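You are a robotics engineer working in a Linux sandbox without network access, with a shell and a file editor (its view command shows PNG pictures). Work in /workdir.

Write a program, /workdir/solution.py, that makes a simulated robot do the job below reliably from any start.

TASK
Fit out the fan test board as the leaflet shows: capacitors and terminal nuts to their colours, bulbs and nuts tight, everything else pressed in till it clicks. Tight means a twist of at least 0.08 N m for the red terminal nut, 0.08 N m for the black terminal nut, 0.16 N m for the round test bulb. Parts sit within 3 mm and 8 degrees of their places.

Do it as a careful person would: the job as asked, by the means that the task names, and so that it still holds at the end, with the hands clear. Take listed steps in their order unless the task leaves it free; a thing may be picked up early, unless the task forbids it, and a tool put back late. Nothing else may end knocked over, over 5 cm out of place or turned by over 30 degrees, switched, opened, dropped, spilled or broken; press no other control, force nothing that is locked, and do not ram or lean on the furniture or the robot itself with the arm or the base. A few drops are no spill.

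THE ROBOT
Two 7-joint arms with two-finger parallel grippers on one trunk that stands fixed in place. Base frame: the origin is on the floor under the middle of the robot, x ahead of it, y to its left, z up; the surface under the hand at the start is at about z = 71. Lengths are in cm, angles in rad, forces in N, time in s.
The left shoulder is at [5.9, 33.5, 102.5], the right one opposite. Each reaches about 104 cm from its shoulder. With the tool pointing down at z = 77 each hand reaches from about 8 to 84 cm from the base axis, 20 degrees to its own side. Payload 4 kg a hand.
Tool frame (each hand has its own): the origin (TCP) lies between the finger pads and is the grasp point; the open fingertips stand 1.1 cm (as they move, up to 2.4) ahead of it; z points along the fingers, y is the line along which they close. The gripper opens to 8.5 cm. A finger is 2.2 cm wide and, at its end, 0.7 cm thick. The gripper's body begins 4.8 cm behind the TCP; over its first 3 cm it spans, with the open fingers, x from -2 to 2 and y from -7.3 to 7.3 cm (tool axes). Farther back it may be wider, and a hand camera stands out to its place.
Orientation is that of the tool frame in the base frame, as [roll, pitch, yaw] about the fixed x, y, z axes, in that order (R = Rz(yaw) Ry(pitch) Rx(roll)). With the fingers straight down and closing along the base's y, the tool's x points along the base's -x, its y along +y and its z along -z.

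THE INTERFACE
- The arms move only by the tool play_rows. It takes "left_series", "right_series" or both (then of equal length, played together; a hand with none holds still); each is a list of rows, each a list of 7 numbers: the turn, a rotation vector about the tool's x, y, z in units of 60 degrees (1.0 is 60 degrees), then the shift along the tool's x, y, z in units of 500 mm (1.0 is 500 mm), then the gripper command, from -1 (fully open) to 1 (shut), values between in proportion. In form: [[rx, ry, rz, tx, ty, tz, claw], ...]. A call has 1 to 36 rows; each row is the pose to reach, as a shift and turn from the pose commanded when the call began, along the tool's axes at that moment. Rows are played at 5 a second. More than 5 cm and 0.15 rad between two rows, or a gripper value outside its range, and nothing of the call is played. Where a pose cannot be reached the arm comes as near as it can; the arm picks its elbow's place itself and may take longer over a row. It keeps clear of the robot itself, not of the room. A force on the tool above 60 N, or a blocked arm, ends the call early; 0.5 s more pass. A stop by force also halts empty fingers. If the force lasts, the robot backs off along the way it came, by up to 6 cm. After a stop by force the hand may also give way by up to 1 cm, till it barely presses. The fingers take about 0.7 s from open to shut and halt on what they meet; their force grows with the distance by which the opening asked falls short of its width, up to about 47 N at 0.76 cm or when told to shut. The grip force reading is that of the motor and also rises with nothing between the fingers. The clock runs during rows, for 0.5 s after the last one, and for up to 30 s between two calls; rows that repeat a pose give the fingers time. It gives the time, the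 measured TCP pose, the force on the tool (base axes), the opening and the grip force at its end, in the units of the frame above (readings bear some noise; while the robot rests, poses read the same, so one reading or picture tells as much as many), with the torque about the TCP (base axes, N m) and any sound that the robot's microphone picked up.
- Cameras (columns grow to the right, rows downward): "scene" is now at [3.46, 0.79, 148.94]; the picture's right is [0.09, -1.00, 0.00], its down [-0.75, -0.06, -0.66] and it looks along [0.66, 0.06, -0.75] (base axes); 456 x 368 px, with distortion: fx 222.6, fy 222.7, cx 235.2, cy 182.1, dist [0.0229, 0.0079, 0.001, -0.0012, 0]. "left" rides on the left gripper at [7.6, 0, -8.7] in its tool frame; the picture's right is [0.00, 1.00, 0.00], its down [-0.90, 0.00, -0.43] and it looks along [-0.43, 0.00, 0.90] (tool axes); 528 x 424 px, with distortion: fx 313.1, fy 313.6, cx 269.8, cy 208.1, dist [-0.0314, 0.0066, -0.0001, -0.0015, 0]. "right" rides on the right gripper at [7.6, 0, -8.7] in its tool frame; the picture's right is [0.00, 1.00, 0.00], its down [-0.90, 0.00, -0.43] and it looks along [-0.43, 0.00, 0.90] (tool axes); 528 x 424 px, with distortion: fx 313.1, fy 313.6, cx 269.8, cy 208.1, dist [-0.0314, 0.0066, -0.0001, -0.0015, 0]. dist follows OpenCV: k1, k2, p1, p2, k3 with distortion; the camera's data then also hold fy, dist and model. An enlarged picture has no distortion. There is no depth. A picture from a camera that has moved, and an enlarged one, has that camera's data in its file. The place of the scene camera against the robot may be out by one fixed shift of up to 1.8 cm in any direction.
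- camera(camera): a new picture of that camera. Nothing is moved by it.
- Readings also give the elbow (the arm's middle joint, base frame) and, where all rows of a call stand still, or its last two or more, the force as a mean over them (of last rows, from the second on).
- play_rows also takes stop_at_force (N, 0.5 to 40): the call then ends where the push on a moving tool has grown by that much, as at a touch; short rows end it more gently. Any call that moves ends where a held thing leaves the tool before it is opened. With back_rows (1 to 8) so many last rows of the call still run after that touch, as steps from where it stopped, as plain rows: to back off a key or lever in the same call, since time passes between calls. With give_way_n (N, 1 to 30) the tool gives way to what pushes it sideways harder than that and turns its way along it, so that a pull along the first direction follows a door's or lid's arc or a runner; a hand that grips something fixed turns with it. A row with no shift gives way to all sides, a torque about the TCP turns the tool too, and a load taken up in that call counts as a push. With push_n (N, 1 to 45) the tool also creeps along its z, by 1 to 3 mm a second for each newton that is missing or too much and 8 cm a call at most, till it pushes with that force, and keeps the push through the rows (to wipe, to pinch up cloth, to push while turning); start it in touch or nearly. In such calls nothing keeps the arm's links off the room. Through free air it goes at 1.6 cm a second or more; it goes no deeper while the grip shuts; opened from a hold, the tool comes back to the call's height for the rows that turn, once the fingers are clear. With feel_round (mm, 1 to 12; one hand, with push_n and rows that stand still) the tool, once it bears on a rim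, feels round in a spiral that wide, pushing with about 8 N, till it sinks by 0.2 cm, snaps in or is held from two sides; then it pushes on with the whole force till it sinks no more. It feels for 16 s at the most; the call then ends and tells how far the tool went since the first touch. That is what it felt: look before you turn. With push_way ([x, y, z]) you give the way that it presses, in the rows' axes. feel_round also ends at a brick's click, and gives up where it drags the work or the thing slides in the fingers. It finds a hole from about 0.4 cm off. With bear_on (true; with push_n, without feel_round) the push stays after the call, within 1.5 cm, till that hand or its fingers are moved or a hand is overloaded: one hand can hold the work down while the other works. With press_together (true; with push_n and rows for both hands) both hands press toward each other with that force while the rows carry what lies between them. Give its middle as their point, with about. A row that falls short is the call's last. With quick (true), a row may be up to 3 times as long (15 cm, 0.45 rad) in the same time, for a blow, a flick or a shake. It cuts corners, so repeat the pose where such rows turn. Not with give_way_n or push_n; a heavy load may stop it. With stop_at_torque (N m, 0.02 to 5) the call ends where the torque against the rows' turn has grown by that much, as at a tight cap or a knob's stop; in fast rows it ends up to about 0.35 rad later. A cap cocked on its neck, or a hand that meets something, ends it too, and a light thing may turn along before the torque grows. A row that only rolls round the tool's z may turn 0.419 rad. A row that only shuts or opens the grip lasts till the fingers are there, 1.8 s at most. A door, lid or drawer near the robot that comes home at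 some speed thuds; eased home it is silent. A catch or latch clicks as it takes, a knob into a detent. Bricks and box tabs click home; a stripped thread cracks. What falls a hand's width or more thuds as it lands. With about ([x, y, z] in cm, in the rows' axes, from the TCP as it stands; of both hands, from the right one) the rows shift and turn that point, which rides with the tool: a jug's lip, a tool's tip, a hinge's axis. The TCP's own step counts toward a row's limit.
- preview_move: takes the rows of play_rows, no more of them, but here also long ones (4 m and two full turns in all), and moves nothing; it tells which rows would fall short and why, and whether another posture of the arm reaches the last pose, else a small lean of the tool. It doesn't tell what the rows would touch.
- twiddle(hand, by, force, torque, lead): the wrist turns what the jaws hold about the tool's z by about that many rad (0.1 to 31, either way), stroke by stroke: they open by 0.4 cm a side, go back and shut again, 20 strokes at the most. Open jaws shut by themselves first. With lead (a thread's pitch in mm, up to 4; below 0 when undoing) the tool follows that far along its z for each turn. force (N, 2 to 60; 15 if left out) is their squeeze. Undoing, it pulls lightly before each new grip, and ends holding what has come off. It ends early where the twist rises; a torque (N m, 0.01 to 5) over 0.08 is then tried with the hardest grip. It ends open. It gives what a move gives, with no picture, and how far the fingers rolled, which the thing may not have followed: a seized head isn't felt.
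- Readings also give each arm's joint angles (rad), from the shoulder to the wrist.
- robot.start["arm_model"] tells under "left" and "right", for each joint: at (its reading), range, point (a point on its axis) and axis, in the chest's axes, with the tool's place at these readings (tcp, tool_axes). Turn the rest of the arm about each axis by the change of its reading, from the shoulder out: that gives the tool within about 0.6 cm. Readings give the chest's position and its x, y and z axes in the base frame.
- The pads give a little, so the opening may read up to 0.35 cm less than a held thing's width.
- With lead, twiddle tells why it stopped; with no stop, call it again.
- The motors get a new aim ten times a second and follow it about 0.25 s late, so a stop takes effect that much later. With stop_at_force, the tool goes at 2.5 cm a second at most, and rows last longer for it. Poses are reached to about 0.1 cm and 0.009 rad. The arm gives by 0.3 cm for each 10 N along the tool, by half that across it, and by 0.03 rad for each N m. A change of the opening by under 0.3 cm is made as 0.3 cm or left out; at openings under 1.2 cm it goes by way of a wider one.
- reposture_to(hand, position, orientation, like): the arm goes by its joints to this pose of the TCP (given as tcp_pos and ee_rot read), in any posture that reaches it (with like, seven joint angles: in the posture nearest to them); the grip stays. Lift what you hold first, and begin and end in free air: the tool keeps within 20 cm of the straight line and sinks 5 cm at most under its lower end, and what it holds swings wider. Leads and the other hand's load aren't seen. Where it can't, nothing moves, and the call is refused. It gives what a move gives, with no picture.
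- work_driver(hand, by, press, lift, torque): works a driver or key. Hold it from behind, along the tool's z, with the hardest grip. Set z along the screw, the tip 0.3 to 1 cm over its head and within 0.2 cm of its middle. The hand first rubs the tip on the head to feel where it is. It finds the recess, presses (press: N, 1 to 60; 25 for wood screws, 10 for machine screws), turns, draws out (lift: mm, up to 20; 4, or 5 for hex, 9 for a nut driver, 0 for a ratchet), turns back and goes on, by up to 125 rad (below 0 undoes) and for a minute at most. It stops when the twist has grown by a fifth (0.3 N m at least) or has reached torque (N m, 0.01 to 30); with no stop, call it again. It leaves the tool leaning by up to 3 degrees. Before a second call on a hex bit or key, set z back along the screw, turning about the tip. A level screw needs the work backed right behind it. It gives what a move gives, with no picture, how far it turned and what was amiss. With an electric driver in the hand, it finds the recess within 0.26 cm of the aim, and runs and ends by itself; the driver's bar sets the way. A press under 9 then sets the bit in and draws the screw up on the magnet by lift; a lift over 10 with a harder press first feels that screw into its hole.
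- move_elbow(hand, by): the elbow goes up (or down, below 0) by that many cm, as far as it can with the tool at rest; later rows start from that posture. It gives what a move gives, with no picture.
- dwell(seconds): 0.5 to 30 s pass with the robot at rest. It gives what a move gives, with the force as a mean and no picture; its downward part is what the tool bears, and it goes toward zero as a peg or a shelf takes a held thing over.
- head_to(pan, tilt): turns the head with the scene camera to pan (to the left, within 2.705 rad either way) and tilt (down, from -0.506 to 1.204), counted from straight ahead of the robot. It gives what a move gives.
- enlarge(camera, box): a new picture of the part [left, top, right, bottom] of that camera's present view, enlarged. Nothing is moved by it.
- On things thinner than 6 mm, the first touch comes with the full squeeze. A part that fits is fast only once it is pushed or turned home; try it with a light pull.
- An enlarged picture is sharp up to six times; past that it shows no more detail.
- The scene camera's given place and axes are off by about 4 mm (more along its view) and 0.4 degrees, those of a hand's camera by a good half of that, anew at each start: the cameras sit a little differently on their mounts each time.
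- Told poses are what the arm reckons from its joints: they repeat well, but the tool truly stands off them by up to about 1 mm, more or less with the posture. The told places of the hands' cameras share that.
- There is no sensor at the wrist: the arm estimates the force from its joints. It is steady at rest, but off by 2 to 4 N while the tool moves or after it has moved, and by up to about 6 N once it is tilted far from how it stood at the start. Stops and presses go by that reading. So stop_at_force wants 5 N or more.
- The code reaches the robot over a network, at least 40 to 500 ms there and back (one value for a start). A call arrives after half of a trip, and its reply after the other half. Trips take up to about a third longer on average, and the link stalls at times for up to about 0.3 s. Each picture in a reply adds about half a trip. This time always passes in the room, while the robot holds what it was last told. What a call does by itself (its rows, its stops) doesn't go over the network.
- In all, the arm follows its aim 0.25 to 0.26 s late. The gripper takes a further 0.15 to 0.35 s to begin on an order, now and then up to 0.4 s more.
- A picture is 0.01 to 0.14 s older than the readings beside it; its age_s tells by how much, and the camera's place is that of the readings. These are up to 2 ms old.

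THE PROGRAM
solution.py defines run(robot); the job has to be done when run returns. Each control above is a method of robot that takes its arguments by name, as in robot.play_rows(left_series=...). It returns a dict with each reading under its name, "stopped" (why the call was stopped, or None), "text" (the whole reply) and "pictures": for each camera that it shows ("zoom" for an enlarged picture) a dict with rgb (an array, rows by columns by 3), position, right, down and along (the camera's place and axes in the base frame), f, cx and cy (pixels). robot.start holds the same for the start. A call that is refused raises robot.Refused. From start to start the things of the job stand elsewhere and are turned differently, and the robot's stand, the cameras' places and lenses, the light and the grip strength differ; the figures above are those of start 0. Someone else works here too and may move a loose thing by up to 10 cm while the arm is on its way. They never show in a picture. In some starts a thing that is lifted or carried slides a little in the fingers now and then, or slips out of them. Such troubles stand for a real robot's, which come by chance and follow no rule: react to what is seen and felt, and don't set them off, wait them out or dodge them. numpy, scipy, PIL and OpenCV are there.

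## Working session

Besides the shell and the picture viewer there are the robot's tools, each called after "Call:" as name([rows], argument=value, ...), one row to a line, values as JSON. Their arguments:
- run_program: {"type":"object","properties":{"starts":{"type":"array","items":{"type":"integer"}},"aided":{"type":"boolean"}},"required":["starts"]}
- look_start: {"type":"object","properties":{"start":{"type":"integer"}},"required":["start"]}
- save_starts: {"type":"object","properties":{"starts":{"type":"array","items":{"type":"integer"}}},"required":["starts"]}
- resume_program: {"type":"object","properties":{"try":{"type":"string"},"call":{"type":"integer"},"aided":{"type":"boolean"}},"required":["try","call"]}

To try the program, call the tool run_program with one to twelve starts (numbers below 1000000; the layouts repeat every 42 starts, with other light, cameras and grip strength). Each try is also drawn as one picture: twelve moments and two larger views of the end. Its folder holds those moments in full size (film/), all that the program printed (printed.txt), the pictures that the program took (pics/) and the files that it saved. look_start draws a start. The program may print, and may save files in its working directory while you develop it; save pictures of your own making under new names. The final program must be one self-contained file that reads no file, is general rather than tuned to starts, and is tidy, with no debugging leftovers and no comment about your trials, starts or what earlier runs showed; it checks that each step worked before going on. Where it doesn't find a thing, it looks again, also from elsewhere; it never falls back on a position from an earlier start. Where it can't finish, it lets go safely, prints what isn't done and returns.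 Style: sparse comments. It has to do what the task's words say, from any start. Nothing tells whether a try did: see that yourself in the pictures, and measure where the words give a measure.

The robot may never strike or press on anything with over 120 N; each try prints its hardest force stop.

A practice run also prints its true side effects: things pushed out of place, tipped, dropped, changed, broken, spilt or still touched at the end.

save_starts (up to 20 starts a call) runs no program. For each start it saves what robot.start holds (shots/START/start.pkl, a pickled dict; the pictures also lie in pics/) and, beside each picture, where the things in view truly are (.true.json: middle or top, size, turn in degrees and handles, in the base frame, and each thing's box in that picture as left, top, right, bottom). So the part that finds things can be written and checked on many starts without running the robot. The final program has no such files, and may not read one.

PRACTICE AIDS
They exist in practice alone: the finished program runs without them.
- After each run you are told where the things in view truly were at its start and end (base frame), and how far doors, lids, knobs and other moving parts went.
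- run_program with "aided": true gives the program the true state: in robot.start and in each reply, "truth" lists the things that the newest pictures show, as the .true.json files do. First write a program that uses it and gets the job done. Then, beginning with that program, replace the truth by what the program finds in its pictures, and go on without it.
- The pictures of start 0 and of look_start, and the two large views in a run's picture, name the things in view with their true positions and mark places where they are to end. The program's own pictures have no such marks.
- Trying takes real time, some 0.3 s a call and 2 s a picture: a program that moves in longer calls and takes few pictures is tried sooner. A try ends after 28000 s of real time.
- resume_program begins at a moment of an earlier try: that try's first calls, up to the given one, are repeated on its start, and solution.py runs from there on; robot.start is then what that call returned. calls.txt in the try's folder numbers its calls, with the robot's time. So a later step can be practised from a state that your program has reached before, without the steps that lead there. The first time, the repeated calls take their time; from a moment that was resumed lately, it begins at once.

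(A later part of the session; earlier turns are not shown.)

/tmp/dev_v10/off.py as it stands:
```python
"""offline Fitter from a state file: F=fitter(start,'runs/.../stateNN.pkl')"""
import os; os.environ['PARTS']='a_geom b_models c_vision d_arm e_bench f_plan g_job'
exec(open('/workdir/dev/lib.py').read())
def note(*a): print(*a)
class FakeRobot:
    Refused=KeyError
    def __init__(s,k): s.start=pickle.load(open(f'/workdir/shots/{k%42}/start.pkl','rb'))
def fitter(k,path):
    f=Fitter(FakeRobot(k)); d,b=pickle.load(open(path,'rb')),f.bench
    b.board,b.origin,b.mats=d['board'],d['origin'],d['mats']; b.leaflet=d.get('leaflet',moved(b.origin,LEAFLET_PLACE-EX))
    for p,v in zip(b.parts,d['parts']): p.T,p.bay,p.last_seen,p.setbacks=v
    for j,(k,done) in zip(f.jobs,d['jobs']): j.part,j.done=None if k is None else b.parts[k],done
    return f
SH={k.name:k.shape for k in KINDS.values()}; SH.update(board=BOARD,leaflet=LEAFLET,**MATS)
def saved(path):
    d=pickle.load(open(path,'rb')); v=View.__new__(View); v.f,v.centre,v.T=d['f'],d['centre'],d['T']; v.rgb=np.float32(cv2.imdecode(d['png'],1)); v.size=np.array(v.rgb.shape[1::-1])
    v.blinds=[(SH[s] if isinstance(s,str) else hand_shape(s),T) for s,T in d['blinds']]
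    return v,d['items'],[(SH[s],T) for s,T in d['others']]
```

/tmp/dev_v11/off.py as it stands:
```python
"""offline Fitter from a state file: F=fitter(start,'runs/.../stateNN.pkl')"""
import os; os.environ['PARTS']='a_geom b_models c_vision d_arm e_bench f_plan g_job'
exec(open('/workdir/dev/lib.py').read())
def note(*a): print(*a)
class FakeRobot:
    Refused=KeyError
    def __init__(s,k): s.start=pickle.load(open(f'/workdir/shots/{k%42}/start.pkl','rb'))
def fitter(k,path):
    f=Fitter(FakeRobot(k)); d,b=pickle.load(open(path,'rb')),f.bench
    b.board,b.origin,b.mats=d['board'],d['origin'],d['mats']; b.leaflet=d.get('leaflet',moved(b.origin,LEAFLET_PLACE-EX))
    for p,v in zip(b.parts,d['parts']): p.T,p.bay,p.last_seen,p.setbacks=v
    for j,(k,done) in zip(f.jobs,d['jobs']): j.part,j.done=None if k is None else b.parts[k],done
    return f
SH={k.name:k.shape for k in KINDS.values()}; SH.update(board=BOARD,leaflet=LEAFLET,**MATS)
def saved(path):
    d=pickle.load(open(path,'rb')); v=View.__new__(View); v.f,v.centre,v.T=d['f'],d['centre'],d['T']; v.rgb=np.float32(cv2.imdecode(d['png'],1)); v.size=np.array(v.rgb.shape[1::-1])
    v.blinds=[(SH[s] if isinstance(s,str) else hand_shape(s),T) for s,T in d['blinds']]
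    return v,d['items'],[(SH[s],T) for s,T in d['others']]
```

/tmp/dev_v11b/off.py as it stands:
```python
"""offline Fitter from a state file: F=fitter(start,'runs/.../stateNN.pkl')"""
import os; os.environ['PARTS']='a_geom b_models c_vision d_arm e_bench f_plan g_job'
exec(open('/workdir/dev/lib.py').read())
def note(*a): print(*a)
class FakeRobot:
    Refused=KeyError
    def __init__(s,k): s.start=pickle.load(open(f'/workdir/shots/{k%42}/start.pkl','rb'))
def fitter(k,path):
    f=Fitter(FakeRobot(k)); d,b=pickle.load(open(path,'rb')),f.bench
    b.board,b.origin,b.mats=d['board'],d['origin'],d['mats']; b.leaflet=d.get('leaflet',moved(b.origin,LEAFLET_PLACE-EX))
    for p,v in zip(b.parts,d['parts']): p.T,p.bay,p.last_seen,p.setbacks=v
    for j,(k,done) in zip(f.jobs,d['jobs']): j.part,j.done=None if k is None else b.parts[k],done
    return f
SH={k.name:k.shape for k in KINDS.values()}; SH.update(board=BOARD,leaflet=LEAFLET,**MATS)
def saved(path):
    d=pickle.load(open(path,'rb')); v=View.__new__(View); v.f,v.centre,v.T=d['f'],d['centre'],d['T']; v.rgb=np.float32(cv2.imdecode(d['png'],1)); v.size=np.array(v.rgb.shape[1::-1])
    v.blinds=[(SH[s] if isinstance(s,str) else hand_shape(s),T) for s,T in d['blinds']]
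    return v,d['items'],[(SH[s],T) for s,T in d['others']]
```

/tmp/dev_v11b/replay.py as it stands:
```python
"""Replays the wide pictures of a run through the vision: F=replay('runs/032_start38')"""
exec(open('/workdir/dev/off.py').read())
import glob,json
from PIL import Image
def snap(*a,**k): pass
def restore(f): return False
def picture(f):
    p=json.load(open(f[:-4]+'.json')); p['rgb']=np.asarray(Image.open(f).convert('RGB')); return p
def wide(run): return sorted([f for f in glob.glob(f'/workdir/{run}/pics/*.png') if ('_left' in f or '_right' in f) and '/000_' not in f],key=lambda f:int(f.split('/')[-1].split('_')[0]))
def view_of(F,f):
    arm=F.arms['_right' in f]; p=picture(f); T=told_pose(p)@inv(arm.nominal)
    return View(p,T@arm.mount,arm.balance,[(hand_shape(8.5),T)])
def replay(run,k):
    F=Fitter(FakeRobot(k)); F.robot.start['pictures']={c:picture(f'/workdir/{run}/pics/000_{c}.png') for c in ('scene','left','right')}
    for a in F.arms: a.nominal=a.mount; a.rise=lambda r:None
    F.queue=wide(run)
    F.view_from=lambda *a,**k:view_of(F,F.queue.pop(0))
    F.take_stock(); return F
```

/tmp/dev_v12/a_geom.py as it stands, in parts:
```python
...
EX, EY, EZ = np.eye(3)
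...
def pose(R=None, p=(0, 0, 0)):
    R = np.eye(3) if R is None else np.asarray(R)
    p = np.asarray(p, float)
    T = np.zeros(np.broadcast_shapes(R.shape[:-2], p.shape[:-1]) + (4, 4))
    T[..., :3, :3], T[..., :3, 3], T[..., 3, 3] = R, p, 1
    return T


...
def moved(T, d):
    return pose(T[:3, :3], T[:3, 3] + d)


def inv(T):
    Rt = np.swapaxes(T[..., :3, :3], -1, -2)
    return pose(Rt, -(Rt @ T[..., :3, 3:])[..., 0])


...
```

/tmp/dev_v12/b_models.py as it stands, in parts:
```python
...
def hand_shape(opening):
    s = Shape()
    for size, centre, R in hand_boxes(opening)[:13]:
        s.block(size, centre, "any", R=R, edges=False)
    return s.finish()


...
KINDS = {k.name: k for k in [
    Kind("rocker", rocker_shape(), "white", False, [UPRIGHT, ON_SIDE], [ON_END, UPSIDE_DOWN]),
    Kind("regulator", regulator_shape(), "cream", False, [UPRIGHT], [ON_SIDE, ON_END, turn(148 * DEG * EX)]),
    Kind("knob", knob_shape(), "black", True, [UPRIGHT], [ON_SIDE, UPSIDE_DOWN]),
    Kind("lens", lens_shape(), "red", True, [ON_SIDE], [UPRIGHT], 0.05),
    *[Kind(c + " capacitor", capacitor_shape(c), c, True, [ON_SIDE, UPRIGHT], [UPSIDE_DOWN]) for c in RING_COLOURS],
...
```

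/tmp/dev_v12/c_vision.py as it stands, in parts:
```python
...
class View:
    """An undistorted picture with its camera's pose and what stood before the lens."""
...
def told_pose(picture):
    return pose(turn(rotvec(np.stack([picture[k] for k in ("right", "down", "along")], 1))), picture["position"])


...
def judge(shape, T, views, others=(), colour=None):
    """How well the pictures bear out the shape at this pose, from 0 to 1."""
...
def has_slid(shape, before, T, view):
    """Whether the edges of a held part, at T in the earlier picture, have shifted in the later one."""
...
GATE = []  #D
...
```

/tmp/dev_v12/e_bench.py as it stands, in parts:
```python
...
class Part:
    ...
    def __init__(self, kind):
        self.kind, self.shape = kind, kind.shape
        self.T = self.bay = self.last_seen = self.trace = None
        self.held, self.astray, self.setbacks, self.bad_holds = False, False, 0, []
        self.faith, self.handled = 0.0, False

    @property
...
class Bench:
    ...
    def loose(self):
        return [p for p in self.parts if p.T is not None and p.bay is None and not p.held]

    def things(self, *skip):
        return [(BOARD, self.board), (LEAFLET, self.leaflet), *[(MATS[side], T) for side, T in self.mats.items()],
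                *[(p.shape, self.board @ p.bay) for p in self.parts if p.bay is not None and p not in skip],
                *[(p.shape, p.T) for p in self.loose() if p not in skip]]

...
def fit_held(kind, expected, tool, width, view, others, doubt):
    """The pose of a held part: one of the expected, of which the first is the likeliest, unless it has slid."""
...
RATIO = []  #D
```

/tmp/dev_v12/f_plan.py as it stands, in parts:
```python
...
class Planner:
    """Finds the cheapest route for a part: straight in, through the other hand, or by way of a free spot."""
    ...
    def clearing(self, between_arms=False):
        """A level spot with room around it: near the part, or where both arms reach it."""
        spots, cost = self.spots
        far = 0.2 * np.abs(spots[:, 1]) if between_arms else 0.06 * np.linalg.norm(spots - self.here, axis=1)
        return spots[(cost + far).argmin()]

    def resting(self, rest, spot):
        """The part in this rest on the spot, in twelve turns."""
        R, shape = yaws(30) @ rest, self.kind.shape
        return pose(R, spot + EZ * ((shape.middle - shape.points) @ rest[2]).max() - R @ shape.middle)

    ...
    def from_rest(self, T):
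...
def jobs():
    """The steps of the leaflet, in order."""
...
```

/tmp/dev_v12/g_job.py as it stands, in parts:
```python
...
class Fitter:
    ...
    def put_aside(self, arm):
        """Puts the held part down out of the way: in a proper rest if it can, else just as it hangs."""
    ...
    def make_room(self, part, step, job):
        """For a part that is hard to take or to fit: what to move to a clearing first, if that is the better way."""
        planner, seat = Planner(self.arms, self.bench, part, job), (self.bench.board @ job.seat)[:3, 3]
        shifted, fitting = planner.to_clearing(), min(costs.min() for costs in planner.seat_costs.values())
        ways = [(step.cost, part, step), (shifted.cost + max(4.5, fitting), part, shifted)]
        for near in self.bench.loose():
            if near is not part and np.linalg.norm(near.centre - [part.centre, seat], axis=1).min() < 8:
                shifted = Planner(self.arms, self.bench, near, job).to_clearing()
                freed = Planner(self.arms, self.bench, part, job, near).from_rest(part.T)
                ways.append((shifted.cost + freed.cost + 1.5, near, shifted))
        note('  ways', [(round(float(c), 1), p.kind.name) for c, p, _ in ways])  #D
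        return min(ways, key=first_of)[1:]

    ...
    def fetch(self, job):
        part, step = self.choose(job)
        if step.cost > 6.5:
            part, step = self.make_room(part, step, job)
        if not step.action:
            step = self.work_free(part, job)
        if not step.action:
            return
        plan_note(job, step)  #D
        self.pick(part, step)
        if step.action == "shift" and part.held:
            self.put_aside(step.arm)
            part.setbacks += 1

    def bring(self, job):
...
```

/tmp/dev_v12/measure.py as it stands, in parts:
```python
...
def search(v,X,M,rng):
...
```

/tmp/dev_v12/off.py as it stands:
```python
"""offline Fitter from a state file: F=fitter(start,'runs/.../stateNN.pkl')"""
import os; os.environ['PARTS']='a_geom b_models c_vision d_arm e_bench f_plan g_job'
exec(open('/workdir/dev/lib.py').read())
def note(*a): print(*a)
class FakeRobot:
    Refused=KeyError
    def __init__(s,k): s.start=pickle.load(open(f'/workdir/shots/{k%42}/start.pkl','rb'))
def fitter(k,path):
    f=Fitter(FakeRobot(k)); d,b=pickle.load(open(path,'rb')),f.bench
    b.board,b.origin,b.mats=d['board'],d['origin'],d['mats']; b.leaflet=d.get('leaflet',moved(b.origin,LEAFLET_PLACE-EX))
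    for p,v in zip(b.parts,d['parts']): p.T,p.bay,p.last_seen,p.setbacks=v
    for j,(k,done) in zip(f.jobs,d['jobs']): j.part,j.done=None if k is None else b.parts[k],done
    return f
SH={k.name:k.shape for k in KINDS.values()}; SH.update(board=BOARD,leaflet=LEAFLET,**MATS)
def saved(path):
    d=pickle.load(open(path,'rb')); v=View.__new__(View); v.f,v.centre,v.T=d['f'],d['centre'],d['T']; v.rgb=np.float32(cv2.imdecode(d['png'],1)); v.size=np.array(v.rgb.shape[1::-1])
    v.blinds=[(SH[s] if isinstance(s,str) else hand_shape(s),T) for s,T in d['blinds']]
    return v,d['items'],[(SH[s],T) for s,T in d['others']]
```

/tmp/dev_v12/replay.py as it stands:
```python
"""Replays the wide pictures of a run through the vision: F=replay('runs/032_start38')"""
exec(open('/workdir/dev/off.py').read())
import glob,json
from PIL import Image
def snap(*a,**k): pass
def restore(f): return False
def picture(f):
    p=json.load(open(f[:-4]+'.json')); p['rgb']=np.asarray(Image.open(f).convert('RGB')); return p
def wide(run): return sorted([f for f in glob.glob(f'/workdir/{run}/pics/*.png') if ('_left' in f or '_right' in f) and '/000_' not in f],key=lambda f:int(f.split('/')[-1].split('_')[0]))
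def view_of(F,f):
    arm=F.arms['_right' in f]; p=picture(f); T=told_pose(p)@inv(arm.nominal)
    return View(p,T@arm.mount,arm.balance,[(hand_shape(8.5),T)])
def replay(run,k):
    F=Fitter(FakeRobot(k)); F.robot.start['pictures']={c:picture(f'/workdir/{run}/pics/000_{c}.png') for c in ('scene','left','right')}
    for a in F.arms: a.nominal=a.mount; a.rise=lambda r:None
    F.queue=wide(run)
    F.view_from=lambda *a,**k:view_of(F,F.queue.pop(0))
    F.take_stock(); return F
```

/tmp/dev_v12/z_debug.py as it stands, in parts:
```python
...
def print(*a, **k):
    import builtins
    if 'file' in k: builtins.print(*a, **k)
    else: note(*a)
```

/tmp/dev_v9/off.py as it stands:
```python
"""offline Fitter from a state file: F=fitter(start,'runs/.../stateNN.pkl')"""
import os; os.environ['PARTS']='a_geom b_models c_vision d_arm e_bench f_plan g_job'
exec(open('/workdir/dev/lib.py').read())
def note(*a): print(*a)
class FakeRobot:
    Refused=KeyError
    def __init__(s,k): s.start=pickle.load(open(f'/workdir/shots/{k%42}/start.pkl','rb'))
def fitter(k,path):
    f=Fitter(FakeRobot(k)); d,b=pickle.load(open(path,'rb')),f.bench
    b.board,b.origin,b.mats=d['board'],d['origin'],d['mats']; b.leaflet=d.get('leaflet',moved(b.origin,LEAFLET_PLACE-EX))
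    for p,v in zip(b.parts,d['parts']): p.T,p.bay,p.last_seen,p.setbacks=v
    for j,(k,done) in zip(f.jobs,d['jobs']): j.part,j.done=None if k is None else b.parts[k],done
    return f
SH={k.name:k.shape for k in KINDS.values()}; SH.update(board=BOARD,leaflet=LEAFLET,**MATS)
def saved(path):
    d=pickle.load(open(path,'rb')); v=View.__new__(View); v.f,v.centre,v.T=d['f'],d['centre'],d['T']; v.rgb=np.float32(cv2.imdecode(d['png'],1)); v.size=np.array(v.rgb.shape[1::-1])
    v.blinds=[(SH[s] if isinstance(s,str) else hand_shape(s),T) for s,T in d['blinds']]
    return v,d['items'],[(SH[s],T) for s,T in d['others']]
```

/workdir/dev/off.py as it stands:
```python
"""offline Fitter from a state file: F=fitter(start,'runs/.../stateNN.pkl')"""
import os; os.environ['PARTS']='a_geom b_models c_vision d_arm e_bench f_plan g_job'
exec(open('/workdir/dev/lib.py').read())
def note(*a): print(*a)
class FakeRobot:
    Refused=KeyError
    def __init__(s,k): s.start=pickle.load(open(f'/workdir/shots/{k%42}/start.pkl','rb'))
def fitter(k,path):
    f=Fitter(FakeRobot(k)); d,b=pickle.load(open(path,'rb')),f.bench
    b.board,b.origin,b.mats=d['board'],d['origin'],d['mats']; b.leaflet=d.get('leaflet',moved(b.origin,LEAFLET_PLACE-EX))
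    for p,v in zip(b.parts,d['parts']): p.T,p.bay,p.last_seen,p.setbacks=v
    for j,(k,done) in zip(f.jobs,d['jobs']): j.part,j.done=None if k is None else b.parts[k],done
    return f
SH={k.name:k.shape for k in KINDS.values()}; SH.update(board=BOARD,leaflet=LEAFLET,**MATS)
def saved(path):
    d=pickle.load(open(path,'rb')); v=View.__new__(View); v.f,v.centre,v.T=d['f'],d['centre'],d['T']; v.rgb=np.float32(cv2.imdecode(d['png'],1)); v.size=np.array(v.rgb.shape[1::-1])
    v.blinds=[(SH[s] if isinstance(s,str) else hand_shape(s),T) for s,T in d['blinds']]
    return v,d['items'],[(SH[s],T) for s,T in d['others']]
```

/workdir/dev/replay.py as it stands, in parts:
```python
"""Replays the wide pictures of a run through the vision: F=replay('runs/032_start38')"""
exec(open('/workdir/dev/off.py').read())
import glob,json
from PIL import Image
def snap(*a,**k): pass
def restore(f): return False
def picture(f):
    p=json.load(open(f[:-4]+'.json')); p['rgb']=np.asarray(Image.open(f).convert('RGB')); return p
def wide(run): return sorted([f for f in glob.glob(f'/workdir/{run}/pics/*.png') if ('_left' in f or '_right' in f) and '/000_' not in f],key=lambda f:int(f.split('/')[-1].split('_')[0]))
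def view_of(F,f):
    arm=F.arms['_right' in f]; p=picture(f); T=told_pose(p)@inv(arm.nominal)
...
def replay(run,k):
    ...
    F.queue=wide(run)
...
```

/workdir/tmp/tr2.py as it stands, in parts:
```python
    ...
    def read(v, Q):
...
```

View /workdir/tmp/a.png

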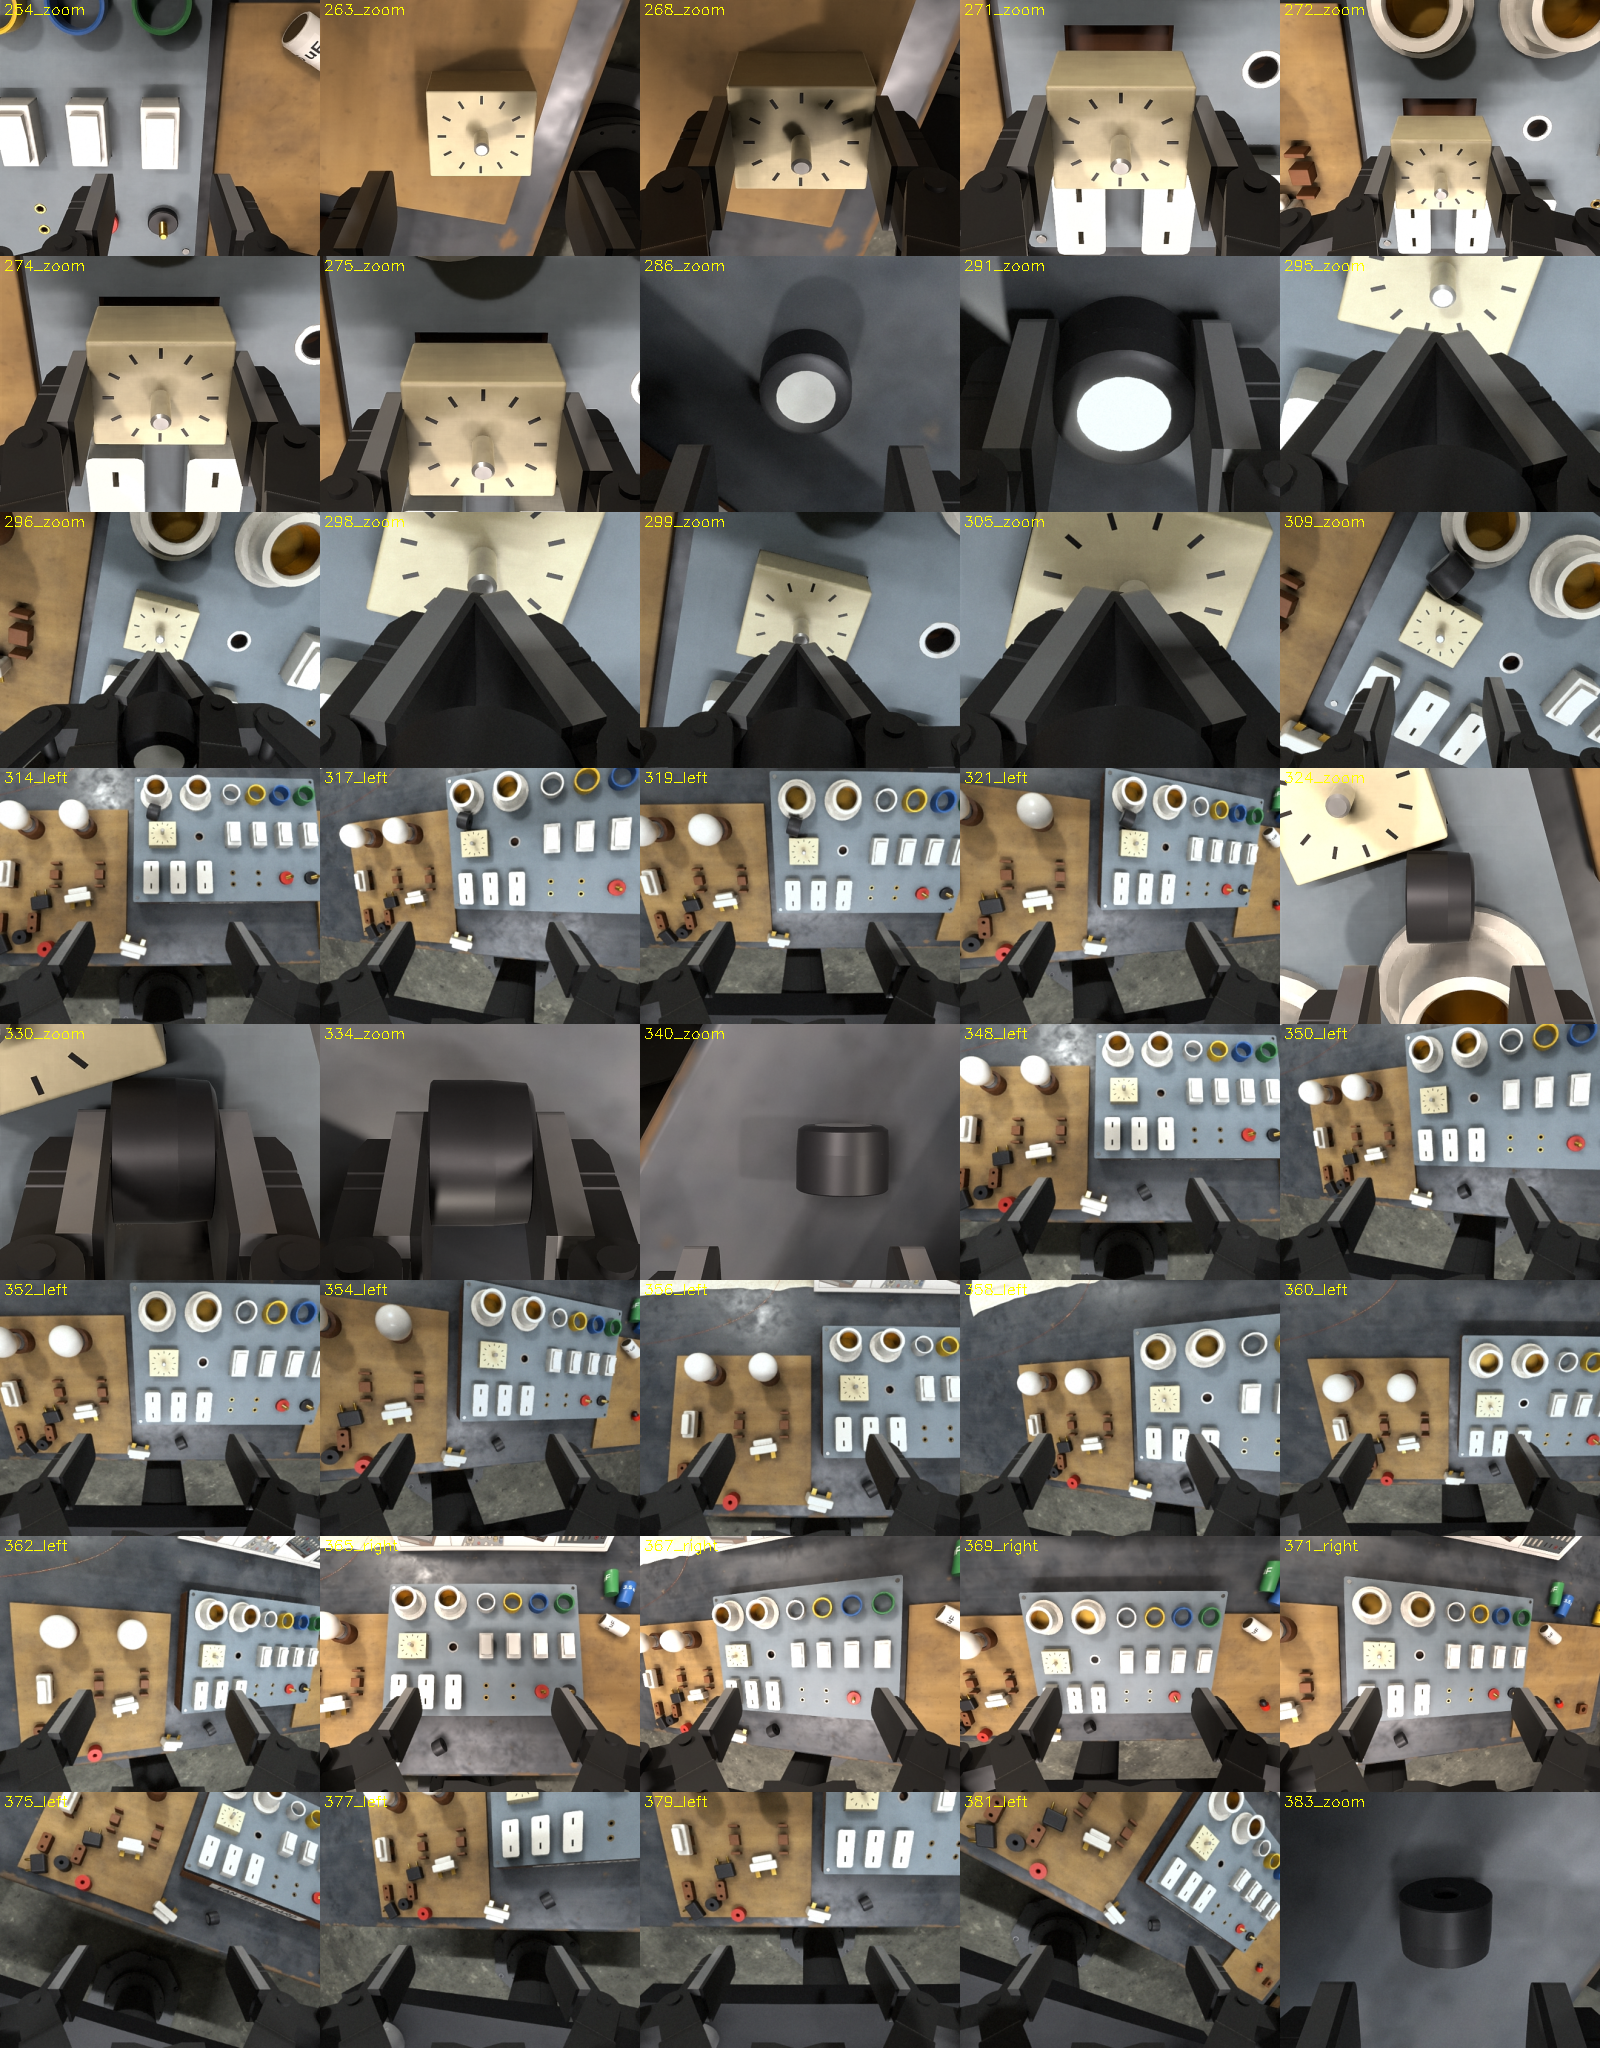

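```bash
cd /workdir && sed -n 268,345p runs/039_start448/calls.txt | tr '\n' ';'; echo; grep -n "def has_slid" -A28 dev/c_vision.py; grep -n "def fingertip" -B3 -A30 dev/*.py | head -80
```

```text
268 514.4 s play_rows;269 514.4 s enlarge;270 516.0 s play_rows;271 517.4 s play_rows;272 519.0 s play_rows;273 519.0 s enlarge;274 521.5 s play_rows;275 524.0 s play_rows;276 525.4 s play_rows;277 528.9 s play_rows;278 528.9 s camera;279 530.8 s play_rows;280 530.9 s camera;281 532.6 s play_rows;282 532.7 s camera;283 534.5 s play_rows;284 534.5 s camera;285 547.3 s play_rows;286 553.3 s play_rows;287 553.3 s enlarge;288 554.7 s play_rows;289 555.9 s play_rows;290 557.8 s play_rows;291 559.0 s play_rows;292 559.0 s enlarge;293 560.6 s play_rows;294 561.4 s play_rows;295 564.2 s play_rows;296 564.3 s enlarge;297 565.9 s play_rows;298 567.9 s play_rows;299 569.0 s play_rows;300 570.4 s play_rows;301 579.1 s play_rows;302 579.1 s enlarge;303 580.3 s play_rows;304 581.3 s play_rows;305 582.7 s play_rows;306 584.1 s play_rows;307 588.4 s play_rows;308 592.4 s play_rows;309 592.4 s camera;310 594.3 s play_rows;311 594.3 s camera;312 595.9 s play_rows;313 596.0 s camera;314 597.8 s play_rows;315 597.8 s camera;316 601.8 s play_rows;317 601.9 s camera;318 603.7 s play_rows;319 603.7 s camera;320 605.5 s play_rows;321 605.5 s camera;322 607.3 s play_rows;323 607.4 s camera;324 612.6 s play_rows;325 616.9 s play_rows;326 616.9 s camera;327 619.0 s play_rows;328 619.0 s camera;329 620.8 s play_rows;330 620.8 s camera;331 622.4 s play_rows;332 622.5 s camera;333 627.9 s play_rows;334 631.6 s play_rows;335 631.6 s camera;336 633.7 s play_rows;337 633.7 s camera;338 635.3 s play_rows;339 635.4 s camera;340 637.6 s play_rows;341 637.6 s camera;342 652.9 s play_rows;343 653.0 s enlarge;344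 654.2 s play_rows;345 655.1 s play_rows;
236:def has_slid(shape, before, T, view):
237-    """Whether the edges of a held part, at T in the earlier picture, have shifted in the later one."""
238-    middle = apply(inv(before.T) @ T, shape.middle)
239-    cells = np.stack(np.meshgrid(np.arange(-150, 150), np.arange(-195, 195), 0), -1)[:, :, 0]
240-    plane, fields = middle + cells * shape.reach / 130, []
241-    for v in (before, view):
242-        strength, heading = slopes(cv2.GaussianBlur(np.log(v.sample(v.project(apply(v.T, plane))) + 20), (0, 0), 1.3))
243-        fields.append(heading / (strength[..., None] + 0.0016))
244-    P = apply(before.T, plane[1::3, 1::3].reshape(-1, 3) * (1 + 1.5 / middle[2]))
245-    on_part = shape.hides(apply(inv(T), 2 * P - before.eye), apply(inv(T), before.eye), -0.07)
246-    on_part &= before.clear(P, [], -0.15)
247-    pattern = fields[0] * np.kron(on_part.reshape(130, 100), np.ones((3, 3), np.float32))[..., None]
248-    match = cv2.matchTemplate(fields[1], pattern[45:-45, 4:-4], cv2.TM_CCORR) / ((pattern ** 2).sum() + 1e-6)
249-    GATE[:] = match[44:47, 3:6].max(), match.max()  #D
250-    return match[44:47, 3:6].max() < max(0.91 * match.max(), 0.2)
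251-
252-
253-GATE = []  #D
254-
255-
256-class Cues:
257-    """Maps of a picture for the search: one for each colour and one for each direction of edge."""
258-
259-    PAD, BINS = 70, 8
260-
261-    def __init__(self, view, slack):
262-        self.view = view
263-        layers = [LIKE[k, colour_index(view.rgb)] for k in range(len(COLOURS))]
264-        strength, heading = slopes(view.rgb)
dev/b_models.py-116-    return s.finish()
dev/b_models.py-117-
dev/b_models.py-118-
dev/b_models.py:119:def fingertip(opening):
dev/b_models.py-120-    """How far the fingertips stand ahead of the TCP."""
dev/b_models.py-121-    return 1.08 + 0.95 * (np.sqrt(5.715 ** 2 - (opening / 2 - 0.49) ** 2) - 4.3)
dev/b_models.py-122-
dev/b_models.py-123-
dev/b_models.py-124-def hand_boxes(opening):
dev/b_models.py-125-    """The gripper as boxes (size, centre, axes) in the tool frame, the fingers first."""
dev/b_models.py-126-    def bar(a, b, width, thickness):
dev/b_models.py-127-        a, b = np.array([0, *a]), np.array([0, *b])
dev/b_models.py-128-        length = np.linalg.norm(b - a) + 0.6 * thickness
dev/b_models.py-129-        return (width, thickness, length), (a + b) / 2, frame(b - a, np.cross(b - a, EX))
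dev/b_models.py-130-
dev/b_models.py-131-    h, t, crank, level = opening / 2, fingertip(opening), (8.5 - opening) / 8.5 * 0.8 - 0.12, np.eye(3)
dev/b_models.py-132-    boxes = []
dev/b_models.py-133-    for s in (-1, 1):
dev/b_models.py-134-        heel, knee = (s * (h + 2.57), t - 5.1), (s * (3.06 + 3.17 * np.cos(crank)), 3.17 * np.sin(crank) - 8.36)
dev/b_models.py-135-        boxes += [((2.2, 0.75, 3.75), (0, s * (h + 0.375), t - 1.875), level),
dev/b_models.py-136-                  ((1.4, 0.6, 3.95), (0, s * (h + 1.0), t - 2.325), level),
dev/b_models.py-137-                  bar((s * (h + 0.9), t - 4.2), heel, 2.7, 1.5),
dev/b_models.py-138-                  bar((s * (h + 0.8), t - 4.5), (s * 1.32, -7.76), 3.9, 1.2),
dev/b_models.py-139-                  bar(heel, knee, 2.7, 1.4), bar(knee, (s * 3.06, -8.36), 2.0, 1.4)]
dev/b_models.py-140-    boxes += [((4.0, 7.5, 4), (0, 0, -8.6), level), ((7.2, 7.2, 5), (0, 0, -11.4), level),
dev/b_models.py-141-              ((8.4, 8.4, 16), (0, 0, -22), level), ((2.6, 2.6, 2.6), (8.2, 0, -9.9), turn(-0.445 * EY)),
dev/b_models.py-142-              ((4.6, 1.2, 1.0), (5.4, 0, -11.6), turn(-0.5 * EY)), ((4.4, 9.2, 2.6), (6, 0, -15.4), level),
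dev/b_models.py-143-              ((2.2, 3.6, 3.8), (-4.9, 0, -10), level)]
dev/b_models.py-144-    return [tuple(np.array(v, float) for v in box) for box in boxes]
dev/b_models.py-145-
dev/b_models.py-146-
dev/b_models.py-147-@functools.lru_cache(None)
dev/b_models.py-148-def hand_shape(opening):
dev/b_models.py-149-    s = Shape()
```

```bash
cd /workdir && python3 - <<'E'
import re
p='dev/e_bench.py'; s=open(p).read()
s=s.replace('''        self.faith, self.handled = 0.0, False
''','''        self.faith, self.handled, self.shifts = 0.0, False, 0
''')
open(p,'w').write(s)
p='dev/g_job.py'; s=open(p).read()
s=s.replace('''        ways = [(step.cost, part, step), (shifted.cost + max(4.5, fitting), part, shifted)]
''','''        ways = [(step.cost, part, step), (shifted.cost + max(4.5, fitting) + 3 * part.shifts, part, shifted)]
''')
s=s.replace('''                ways.append((shifted.cost + freed.cost + 1.5, near, shifted))
''','''                ways.append((shifted.cost + freed.cost + 1.5 + 3 * near.shifts, near, shifted))
''')
s=s.replace('''            self.put_aside(step.arm)
            part.setbacks += 1
''','''            self.put_aside(step.arm)
            part.setbacks, part.shifts = part.setbacks + 1, part.shifts + 1
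''')
open(p,'w').write(s)
E
python3 tmp/loop448.py | head -12; sed -n 250,262p runs/039_start448/calls.txt | tr '\n' ';'
cat > solution.py <<'E'
def run(robot):
    for k, v in robot.start.items():
        if k.startswith("left_") or k == "time":
            print(k, v)
E
```

```text
bad 0 it 0 pick left 6.1 w2.54 G_z [-0.97  0.    0.26] at [36.6 -3.5 73.9] tilt 15
bad 1 it 0 pick left 6.8 w2.54 G_z [-0.97  0.    0.26] at [36.6 -3.5 73.9] tilt 15
  ways [(6.8, 'knob'), (4.9, 'knob')]
    -> knob shift left 0.4 w2.54 G_z [1. 0. 0.] at [37.9 -3.5 73.8] tilt 0
      aside [37.96 -4.8  72.27] [-0.5   0.87  0.  ]
bad 1 it 1 pick right 6.8 w2.54 G_z [-0.97  0.    0.26] at [38.2 -5.3 73.9] tilt 15
  ways [(6.8, 'knob'), (7.9, 'knob')]
    -> knob pick right 6.8 w2.54 G_z [-0.97  0.    0.26] at [38.2 -5.3 73.9] tilt 15
bad 2 it 0 pick left 6.8 w2.54 G_z [-0.97  0.    0.26] at [36.6 -3.5 73.9] tilt 15
  ways [(6.8, 'knob'), (4.9, 'knob')]
    -> knob shift left 0.4 w2.54 G_z [1. 0. 0.] at [37.9 -3.5 73.8] tilt 0
      aside [37.96 -4.8  72.27] [-0.5   0.87  0.  ]
250 490.7 s play_rows;251 490.8 s enlarge;252 492.0 s play_rows;253 492.9 s play_rows;254 494.7 s play_rows;255 495.9 s play_rows;256 495.9 s enlarge;257 497.5 s play_rows;258 503.0 s play_rows;259 503.1 s enlarge;260 503.4 s enlarge;261 504.9 s play_rows;262 504.9 s enlarge;
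```

Call:
resume_program(try="039_start448", call=258)

```text
start 448: the program ran to its end; ended at 503 s after 0 calls; force stops 0; side effects: panel knob is still touched; picture: runs/040_start448/film.png
truly, at the start (base frame, cm): fan test board middle [55.5, -11.0, 74.7], turned -90.0 degrees; white rocker module middle [51.2, -32.2, 73.3], turned -90.0 degrees; white rocker module middle [48.2, -39.1, 72.9], turned -162.0 degrees; white rocker module middle [54.8, -46.4, 72.9], turned -180.0 degrees; white rocker module middle [35.9, -44.4, 72.9], turned 177.0 degrees; cream regulator module middle [38.6, -35.2, 73.7], turned 12.0 degrees; black regulator knob middle [39.4, -20.3, 71.9], turned 174.0 degrees; red neon lens middle [44.0, -40.5, 72.6], turned -56.0 degrees; white test capacitor middle [60.1, -34.7, 73.0], turned -30.0 degrees; yellow test capacitor middle [65.6, -50.0, 72.2], turned 167.0 degrees; blue test capacitor middle [66.5, -38.3, 72.2], turned -112.0 degrees; green test capacitor middle [68.7, -35.6, 72.2], turned 84.0 degrees; porcelain fuse carrier middle [49.7, 27.5, 73.7], turned -90.0 degrees; porcelain fuse carrier middle [36.9, 5.4, 72.5], turned -109.0 degrees; porcelain fuse carrier middle [45.5, 14.9, 72.8], turned 10.0 degrees; black shorting link middle [37.1, 29.0, 72.5], turned 171.0 degrees
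truly, at the end (base frame, cm): fan test board middle [55.5, -11.0, 74.7], turned -90.0 degrees; white rocker module middle [55.5, -11.4, 76.0], turned -90.0 degrees; white rocker module middle [55.5, -24.3, 76.0], turned 90.0 degrees; white rocker module middle [55.5, -15.7, 76.0], turned 90.0 degrees; white rocker module middle [55.5, -20.0, 76.0], turned -90.0 degrees; cream regulator module middle [55.5, 0.2, 76.3], turned 90.0 degrees; red neon lens middle [44.0, -40.5, 72.7], turned -56.0 degrees; white test capacitor middle [60.1, -34.7, 73.0], turned -30.0 degrees; yellow test capacitor middle [65.6, -50.0, 72.2], turned 167.0 degrees; blue test capacitor middle [66.5, -38.3, 72.2], turned -112.0 degrees; green test capacitor middle [68.7, -35.6, 72.2], turned 84.0 degrees; porcelain fuse carrier middle [49.7, 27.5, 73.7], turned -90.0 degrees; porcelain fuse carrier middle [36.9, 5.4, 72.5], turned -109.0 degrees; porcelain fuse carrier middle [45.5, 14.9, 72.8], turned 10.0 degrees; black shorting link middle [37.1, 29.0, 72.5], turned 171.0 degrees; black shorting link middle [45.2, 21.9, 72.5], turned 17.0 degrees
time 503.0
left_tcp_pos [55.57, 0.26, 83.35]
left_ee_rot [3.14, 0.0, 0.262]
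left_contact_force [0.2, -1.8, -1.1]
left_moment [0.26, 0.16, -0.04]
left_gripper_width 2.56
left_grasp_force 37.7
left_joint angles [0.599, 0.864, 0.035, 1.22, -0.031, 1.056, -0.822]
left_elbow [32.8, 15.39, 129.81]
```

```bash
cd /workdir && cp tmp/final_v12.py solution.py && ls runs | tail -2
```

```text
039_start451
040_start448
```

```bash
cd /workdir && python3 - <<'E'
import glob,re,collections,numpy as np
D=collections.defaultdict(list)
for f in sorted(glob.glob('runs/03[0-6]_start*/log.txt')):
    job=None
    for l in open(f):
        m=re.search(r'===== \d+ (.*?) at',l)
        if m: job=m.group(1).split()[-1]
        m=re.search(r'in hand (\S+) (\S+) (\S+)',l)
        if m: D[job].append((float(m.group(1)),m.group(2),m.group(3),f.split('/')[1],l.split()[0]))
for k,v in D.items():
    s=np.array([x[0] for x in v]); print(k,len(v),np.percentile(s,[0,0.5,2,10,50]).round(2),[x for x in sorted(v)[:4]])
E
cat > tmp/v295.py <<'E'
exec(open('/workdir/dev/replay.py').read())
np.set_printoptions(suppress=True, precision=2, linewidth=200)
F=fitter(28,'runs/031_start196/dbg/state05.pkl'); arm=F.arms[0]; kind=KINDS['knob']
def v(n):
    p=picture(f'/workdir/runs/039_start448/pics/{n}_zoom.png'); C=told_pose(p); T=C@inv(arm.mount)
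    return View(p,C,np.ones(3),[(hand_shape(2.5),T)]),T
v1,T1=v(291); v2,T2=v(295)
K=moved(pose(None,T1[:3,3]*(1,1,0)),71*EZ); K=fit_held(kind,[K],T1,2.5,v1,F.bench.things()[:1],'new'); print(judge(kind.shape,K,[v1],[],kind.colour),(inv(T1)@K)[:3,3])
E2=T2@inv(T1)@K; print(has_slid(kind.shape,v1,K,v2),GATE)
K2=fit_held(kind,[E2],T2,2.5,v2,[],'slid'); print(judge(kind.shape,K2,[v2],[],kind.colour),(inv(T2)@K2)[:3,3],RATIO)
E
python3 tmp/v295.py
```

```text
rocker 911 [0.02 0.08 0.13 0.23 0.48] [(0.02, 'None', 'None', '036_start209', '342.6'), (0.07, 'new', 'new', '036_start209', '575.0'), (0.08, 'failed', 'failed', '036_start209', '372.1'), (0.08, 'new', 'new', '030_start127', '413.9')]
regulator 153 [0.06 0.18 0.3  0.44 0.7 ] [(0.06, 'new', 'new', '030_start143', '580.8'), (0.22, 'None', 'None', '030_start143', '471.2'), (0.23, 'None', 'None', '030_start143', '473.2'), (0.3, 'new', 'new', '030_start145', '525.8')]
knob 146 [0.15 0.17 0.19 0.21 0.38] [(0.15, 'touched', 'touched', '036_start209', '718.1'), (0.18, 'touched', 'touched', '030_start136', '504.1'), (0.19, 'touched', 'touched', '031_start153', '471.4'), (0.19, 'touched', 'touched', '034_start41', '552.4')]
lens 214 [0.05 0.07 0.07 0.26 0.36] [(0.05, 'None', 'None', '031_start133', '608.4'), (0.07, 'None', 'None', '031_start133', '704.1'), (0.07, 'None', 'None', '031_start133', '705.8'), (0.07, 'new', 'new', '031_start133', '603.8')]
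capacitor 957 [0.05 0.07 0.12 0.34 0.54] [(0.05, 'new', 'new', '036_start206', '777.7'), (0.06, 'new', 'new', '035_start122', '596.3'), (0.06, 'new', 'new', '035_start38', '659.8'), (0.06, 'new', 'new', '035_start80', '700.4')]
fuse 580 [0.05 0.08 0.1  0.17 0.38] [(0.05, 'new', 'new', '030_start139', '985.2'), (0.07, 'new', 'new', '030_start133', '950.9'), (0.07, 'new', 'new', '031_start196', '1080.5'), (0.08, 'new', 'new', '030_start137', '1116.4')]
link 429 [0.18 0.23 0.3  0.36 0.44] [(0.18, 'new', 'new', '030_start127', '1251.1'), (0.19, 'None', 'None', '030_start136', '1193.0'), (0.23, 'new', 'new', '031_start156', '1236.3'), (0.24, 'new', 'new', '031_start156', '1194.5')]
nut 256 [0.27 0.28 0.32 0.43 0.53] [(0.27, 'new', 'new', '031_start133', '1818.0'), (0.28, 'new', 'new', '030_start143', '1557.3'), (0.29, 'new', 'new', '036_start201', '1228.8'), (0.3, 'new', 'new', '031_start155', '1179.3')]
bulb 267 [0.1  0.1  0.12 0.24 0.35] [(0.1, 'new', 'new', '034_start41', '1870.7'), (0.1, 'new', 'new', '034_start41', '2092.4'), (0.11, 'new', 'new', '036_start204', '2078.5'), (0.11, 'new', 'new', '036_start209', '1934.9')]
0.4773707598536835 [ 0.08 -0.07  2.75]
True [np.float32(0.037473716), np.float32(0.061426632)]
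0.03241557606885957 [ 0.08 -0.07  2.76] [np.float64(-7.579905378635619), np.float64(-7.065715003528096), np.float64(-7.395064100423419)]
```

```bash
cd /workdir && cat > tmp/sweep.py <<'E'
import sys
exec(open('/workdir/dev/off.py').read())
def note(*a): pass
np.set_printoptions(suppress=True, precision=2, linewidth=200)
run,k=sys.argv[1],int(sys.argv[2])
for n in (3,4,5,6,7,10,11,13,15,16,17,18,19):
    F=fitter(k,f'runs/{run}/dbg/state{n:02d}.pkl'); b=F.bench; job=F.jobs[n]
    part=next((p for p in b.loose() if p.kind is job.kind),None)
    if part is None: continue
    out=[]
    for rest in part.kind.rests:
        cs=[]
        for between in (False,True):
            P=Planner(F.arms,b,part,job); T0=part.T
            for T in P.resting(rest,P.clearing(between))[[1,6]]:
                part.T=T; cs.append(Planner(F.arms,b,part,job).from_rest(T).cost)
            part.T=T0
        out.append(f'z{rest[2].round(1)}:{np.round(cs,1)}')
    print(n,job.kind.name,*out,flush=True)
E
ls -d runs/03[5-6]_start*; (timeout 560 python3 tmp/sweep.py 031_start196 28 > tmp/sw1.txt 2>&1 &) ; sleep 1; echo started
```

```text
runs/035_start122
runs/035_start164
runs/035_start38
runs/035_start80
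runs/036_start200
runs/036_start201
runs/036_start202
runs/036_start203
runs/036_start204
runs/036_start205
runs/036_start206
runs/036_start207
runs/036_start208
runs/036_start209
started
```

```bash
cd /workdir && grep -hE "in hand \S+ \S+ (slid|knocked|swung)" runs/03[0-6]_start*/log.txt | awk '{print $4}' | sort -n | head -20 | tr '\n' ' '; echo; grep -E "in hand 0\.(0|1[0-2])[0-9]* \S+ (slid|knocked|swung)" runs/0[23][0-9]_start*/log.txt | cut -c1-220 | head -30;  grep -hE "in hand \S+ \S+ (slid|knocked|swung)" runs/03[0-6]_start*/log.txt | wc -l; sleep 420; cat tmp/sw1.txt
```

```text
0.1 0.1 0.12 0.15 0.22 0.24 0.24 0.24 0.26 0.26 0.26 0.27 0.27 0.29 0.29 0.29 0.29 0.29 0.29 0.31 
runs/023_start30/log.txt:  638.5   in hand 0.05 None slid [0.19 0.19] [-7.6 -3.7] [-0.18 -0.01 -0.78] [-0.   1.   0.1] SLID
runs/035_start122/log.txt:  638.4   in hand 0.12 None slid [0.28 0.49] [-5.   8.3  1.8] [0.01 0.   0.31] [-0.   1.4 -0.2] SLID
101
3 rocker z[0. 0. 1.]:[0.8 0.8 0.8 0.8] z[0. 1. 0.]:[4.2 4.3 3.4 3.4] z[-1.  0.  0.]:[4.2 4.2 3.6 3.6] z[ 0.  0. -1.]:[4.1 4.1 3.5 3.5]
4 regulator z[0. 0. 1.]:[0.8 0.8 0.8 0.8] z[0. 1. 0.]:[3. 3. 3. 3.] z[-1.  0.  0.]:[3. 3. 3. 3.] z[ 0.   0.5 -0.8]:[3.1 3.1 3.1 3.1]
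5 knob z[0. 0. 1.]:[1.3 1.3 1.  1. ] z[0. 1. 0.]:[6.1 6.1 6.1 6.1] z[ 0.  0. -1.]:[5.5 5.5 5.6 5.6]
6 lens z[0. 1. 0.]:[5.2 5.2 5.2 5.2] z[0. 0. 1.]:[2.4 2.4 2.4 2.4]
7 white capacitor z[0. 1. 0.]:[3.6 3.6 3.2 3.2] z[0. 0. 1.]:[0.4 0.4 0.4 0.4] z[ 0.  0. -1.]:[3.7 3.7 3.4 3.4]
10 green capacitor z[0. 1. 0.]:[3.8 4.1 3.2 3.2] z[0. 0. 1.]:[0.4 0.4 0.4 0.4] z[ 0.  0. -1.]:[3.7 3.7 3.4 3.4]
11 fuse z[0. 1. 0.]:[3.5 3.5 3.5 3.5] z[-1.  0.  0.]:[4.7 4.7 4.7 4.7] z[ 0.  0. -1.]:[3.9 3.9 3.9 3.9] z[0.  0.7 0.7]:[3.3 3.3 3.3 3.3]
13 fuse z[0. 1. 0.]:[3.6 3.6 3.6 3.6] z[-1.  0.  0.]:[4.7 4.7 4.8 4.8] z[ 0.  0. -1.]:[3.9 3.9 3.9 3.9] z[0.  0.7 0.7]:[3.2 2.7 3.3 3.1]
15 link z[0. 1. 0.]:[3.3 3.3 3.3 3.3] z[-1.  0.  0.]:[4.1 4.1 4.1 4.1] z[ 0.  0. -1.]:[3.7 3.7 3.7 3.7]
16 red nut z[0. 0. 1.]:[1.4 1.4 1.4 1.4] z[0. 1. 0.]:[inf inf inf inf]
17 black nut z[0. 0. 1.]:[1.4 1.4 1.4 1.4] z[0. 1. 0.]:[9.1 9.1 9.1 9.1]
18 bulb z[0.  1.  0.2]:[3. 3. 3. 3.]
19 bulb z[0.  1.  0.2]:[3. 3. 3. 3.]
```

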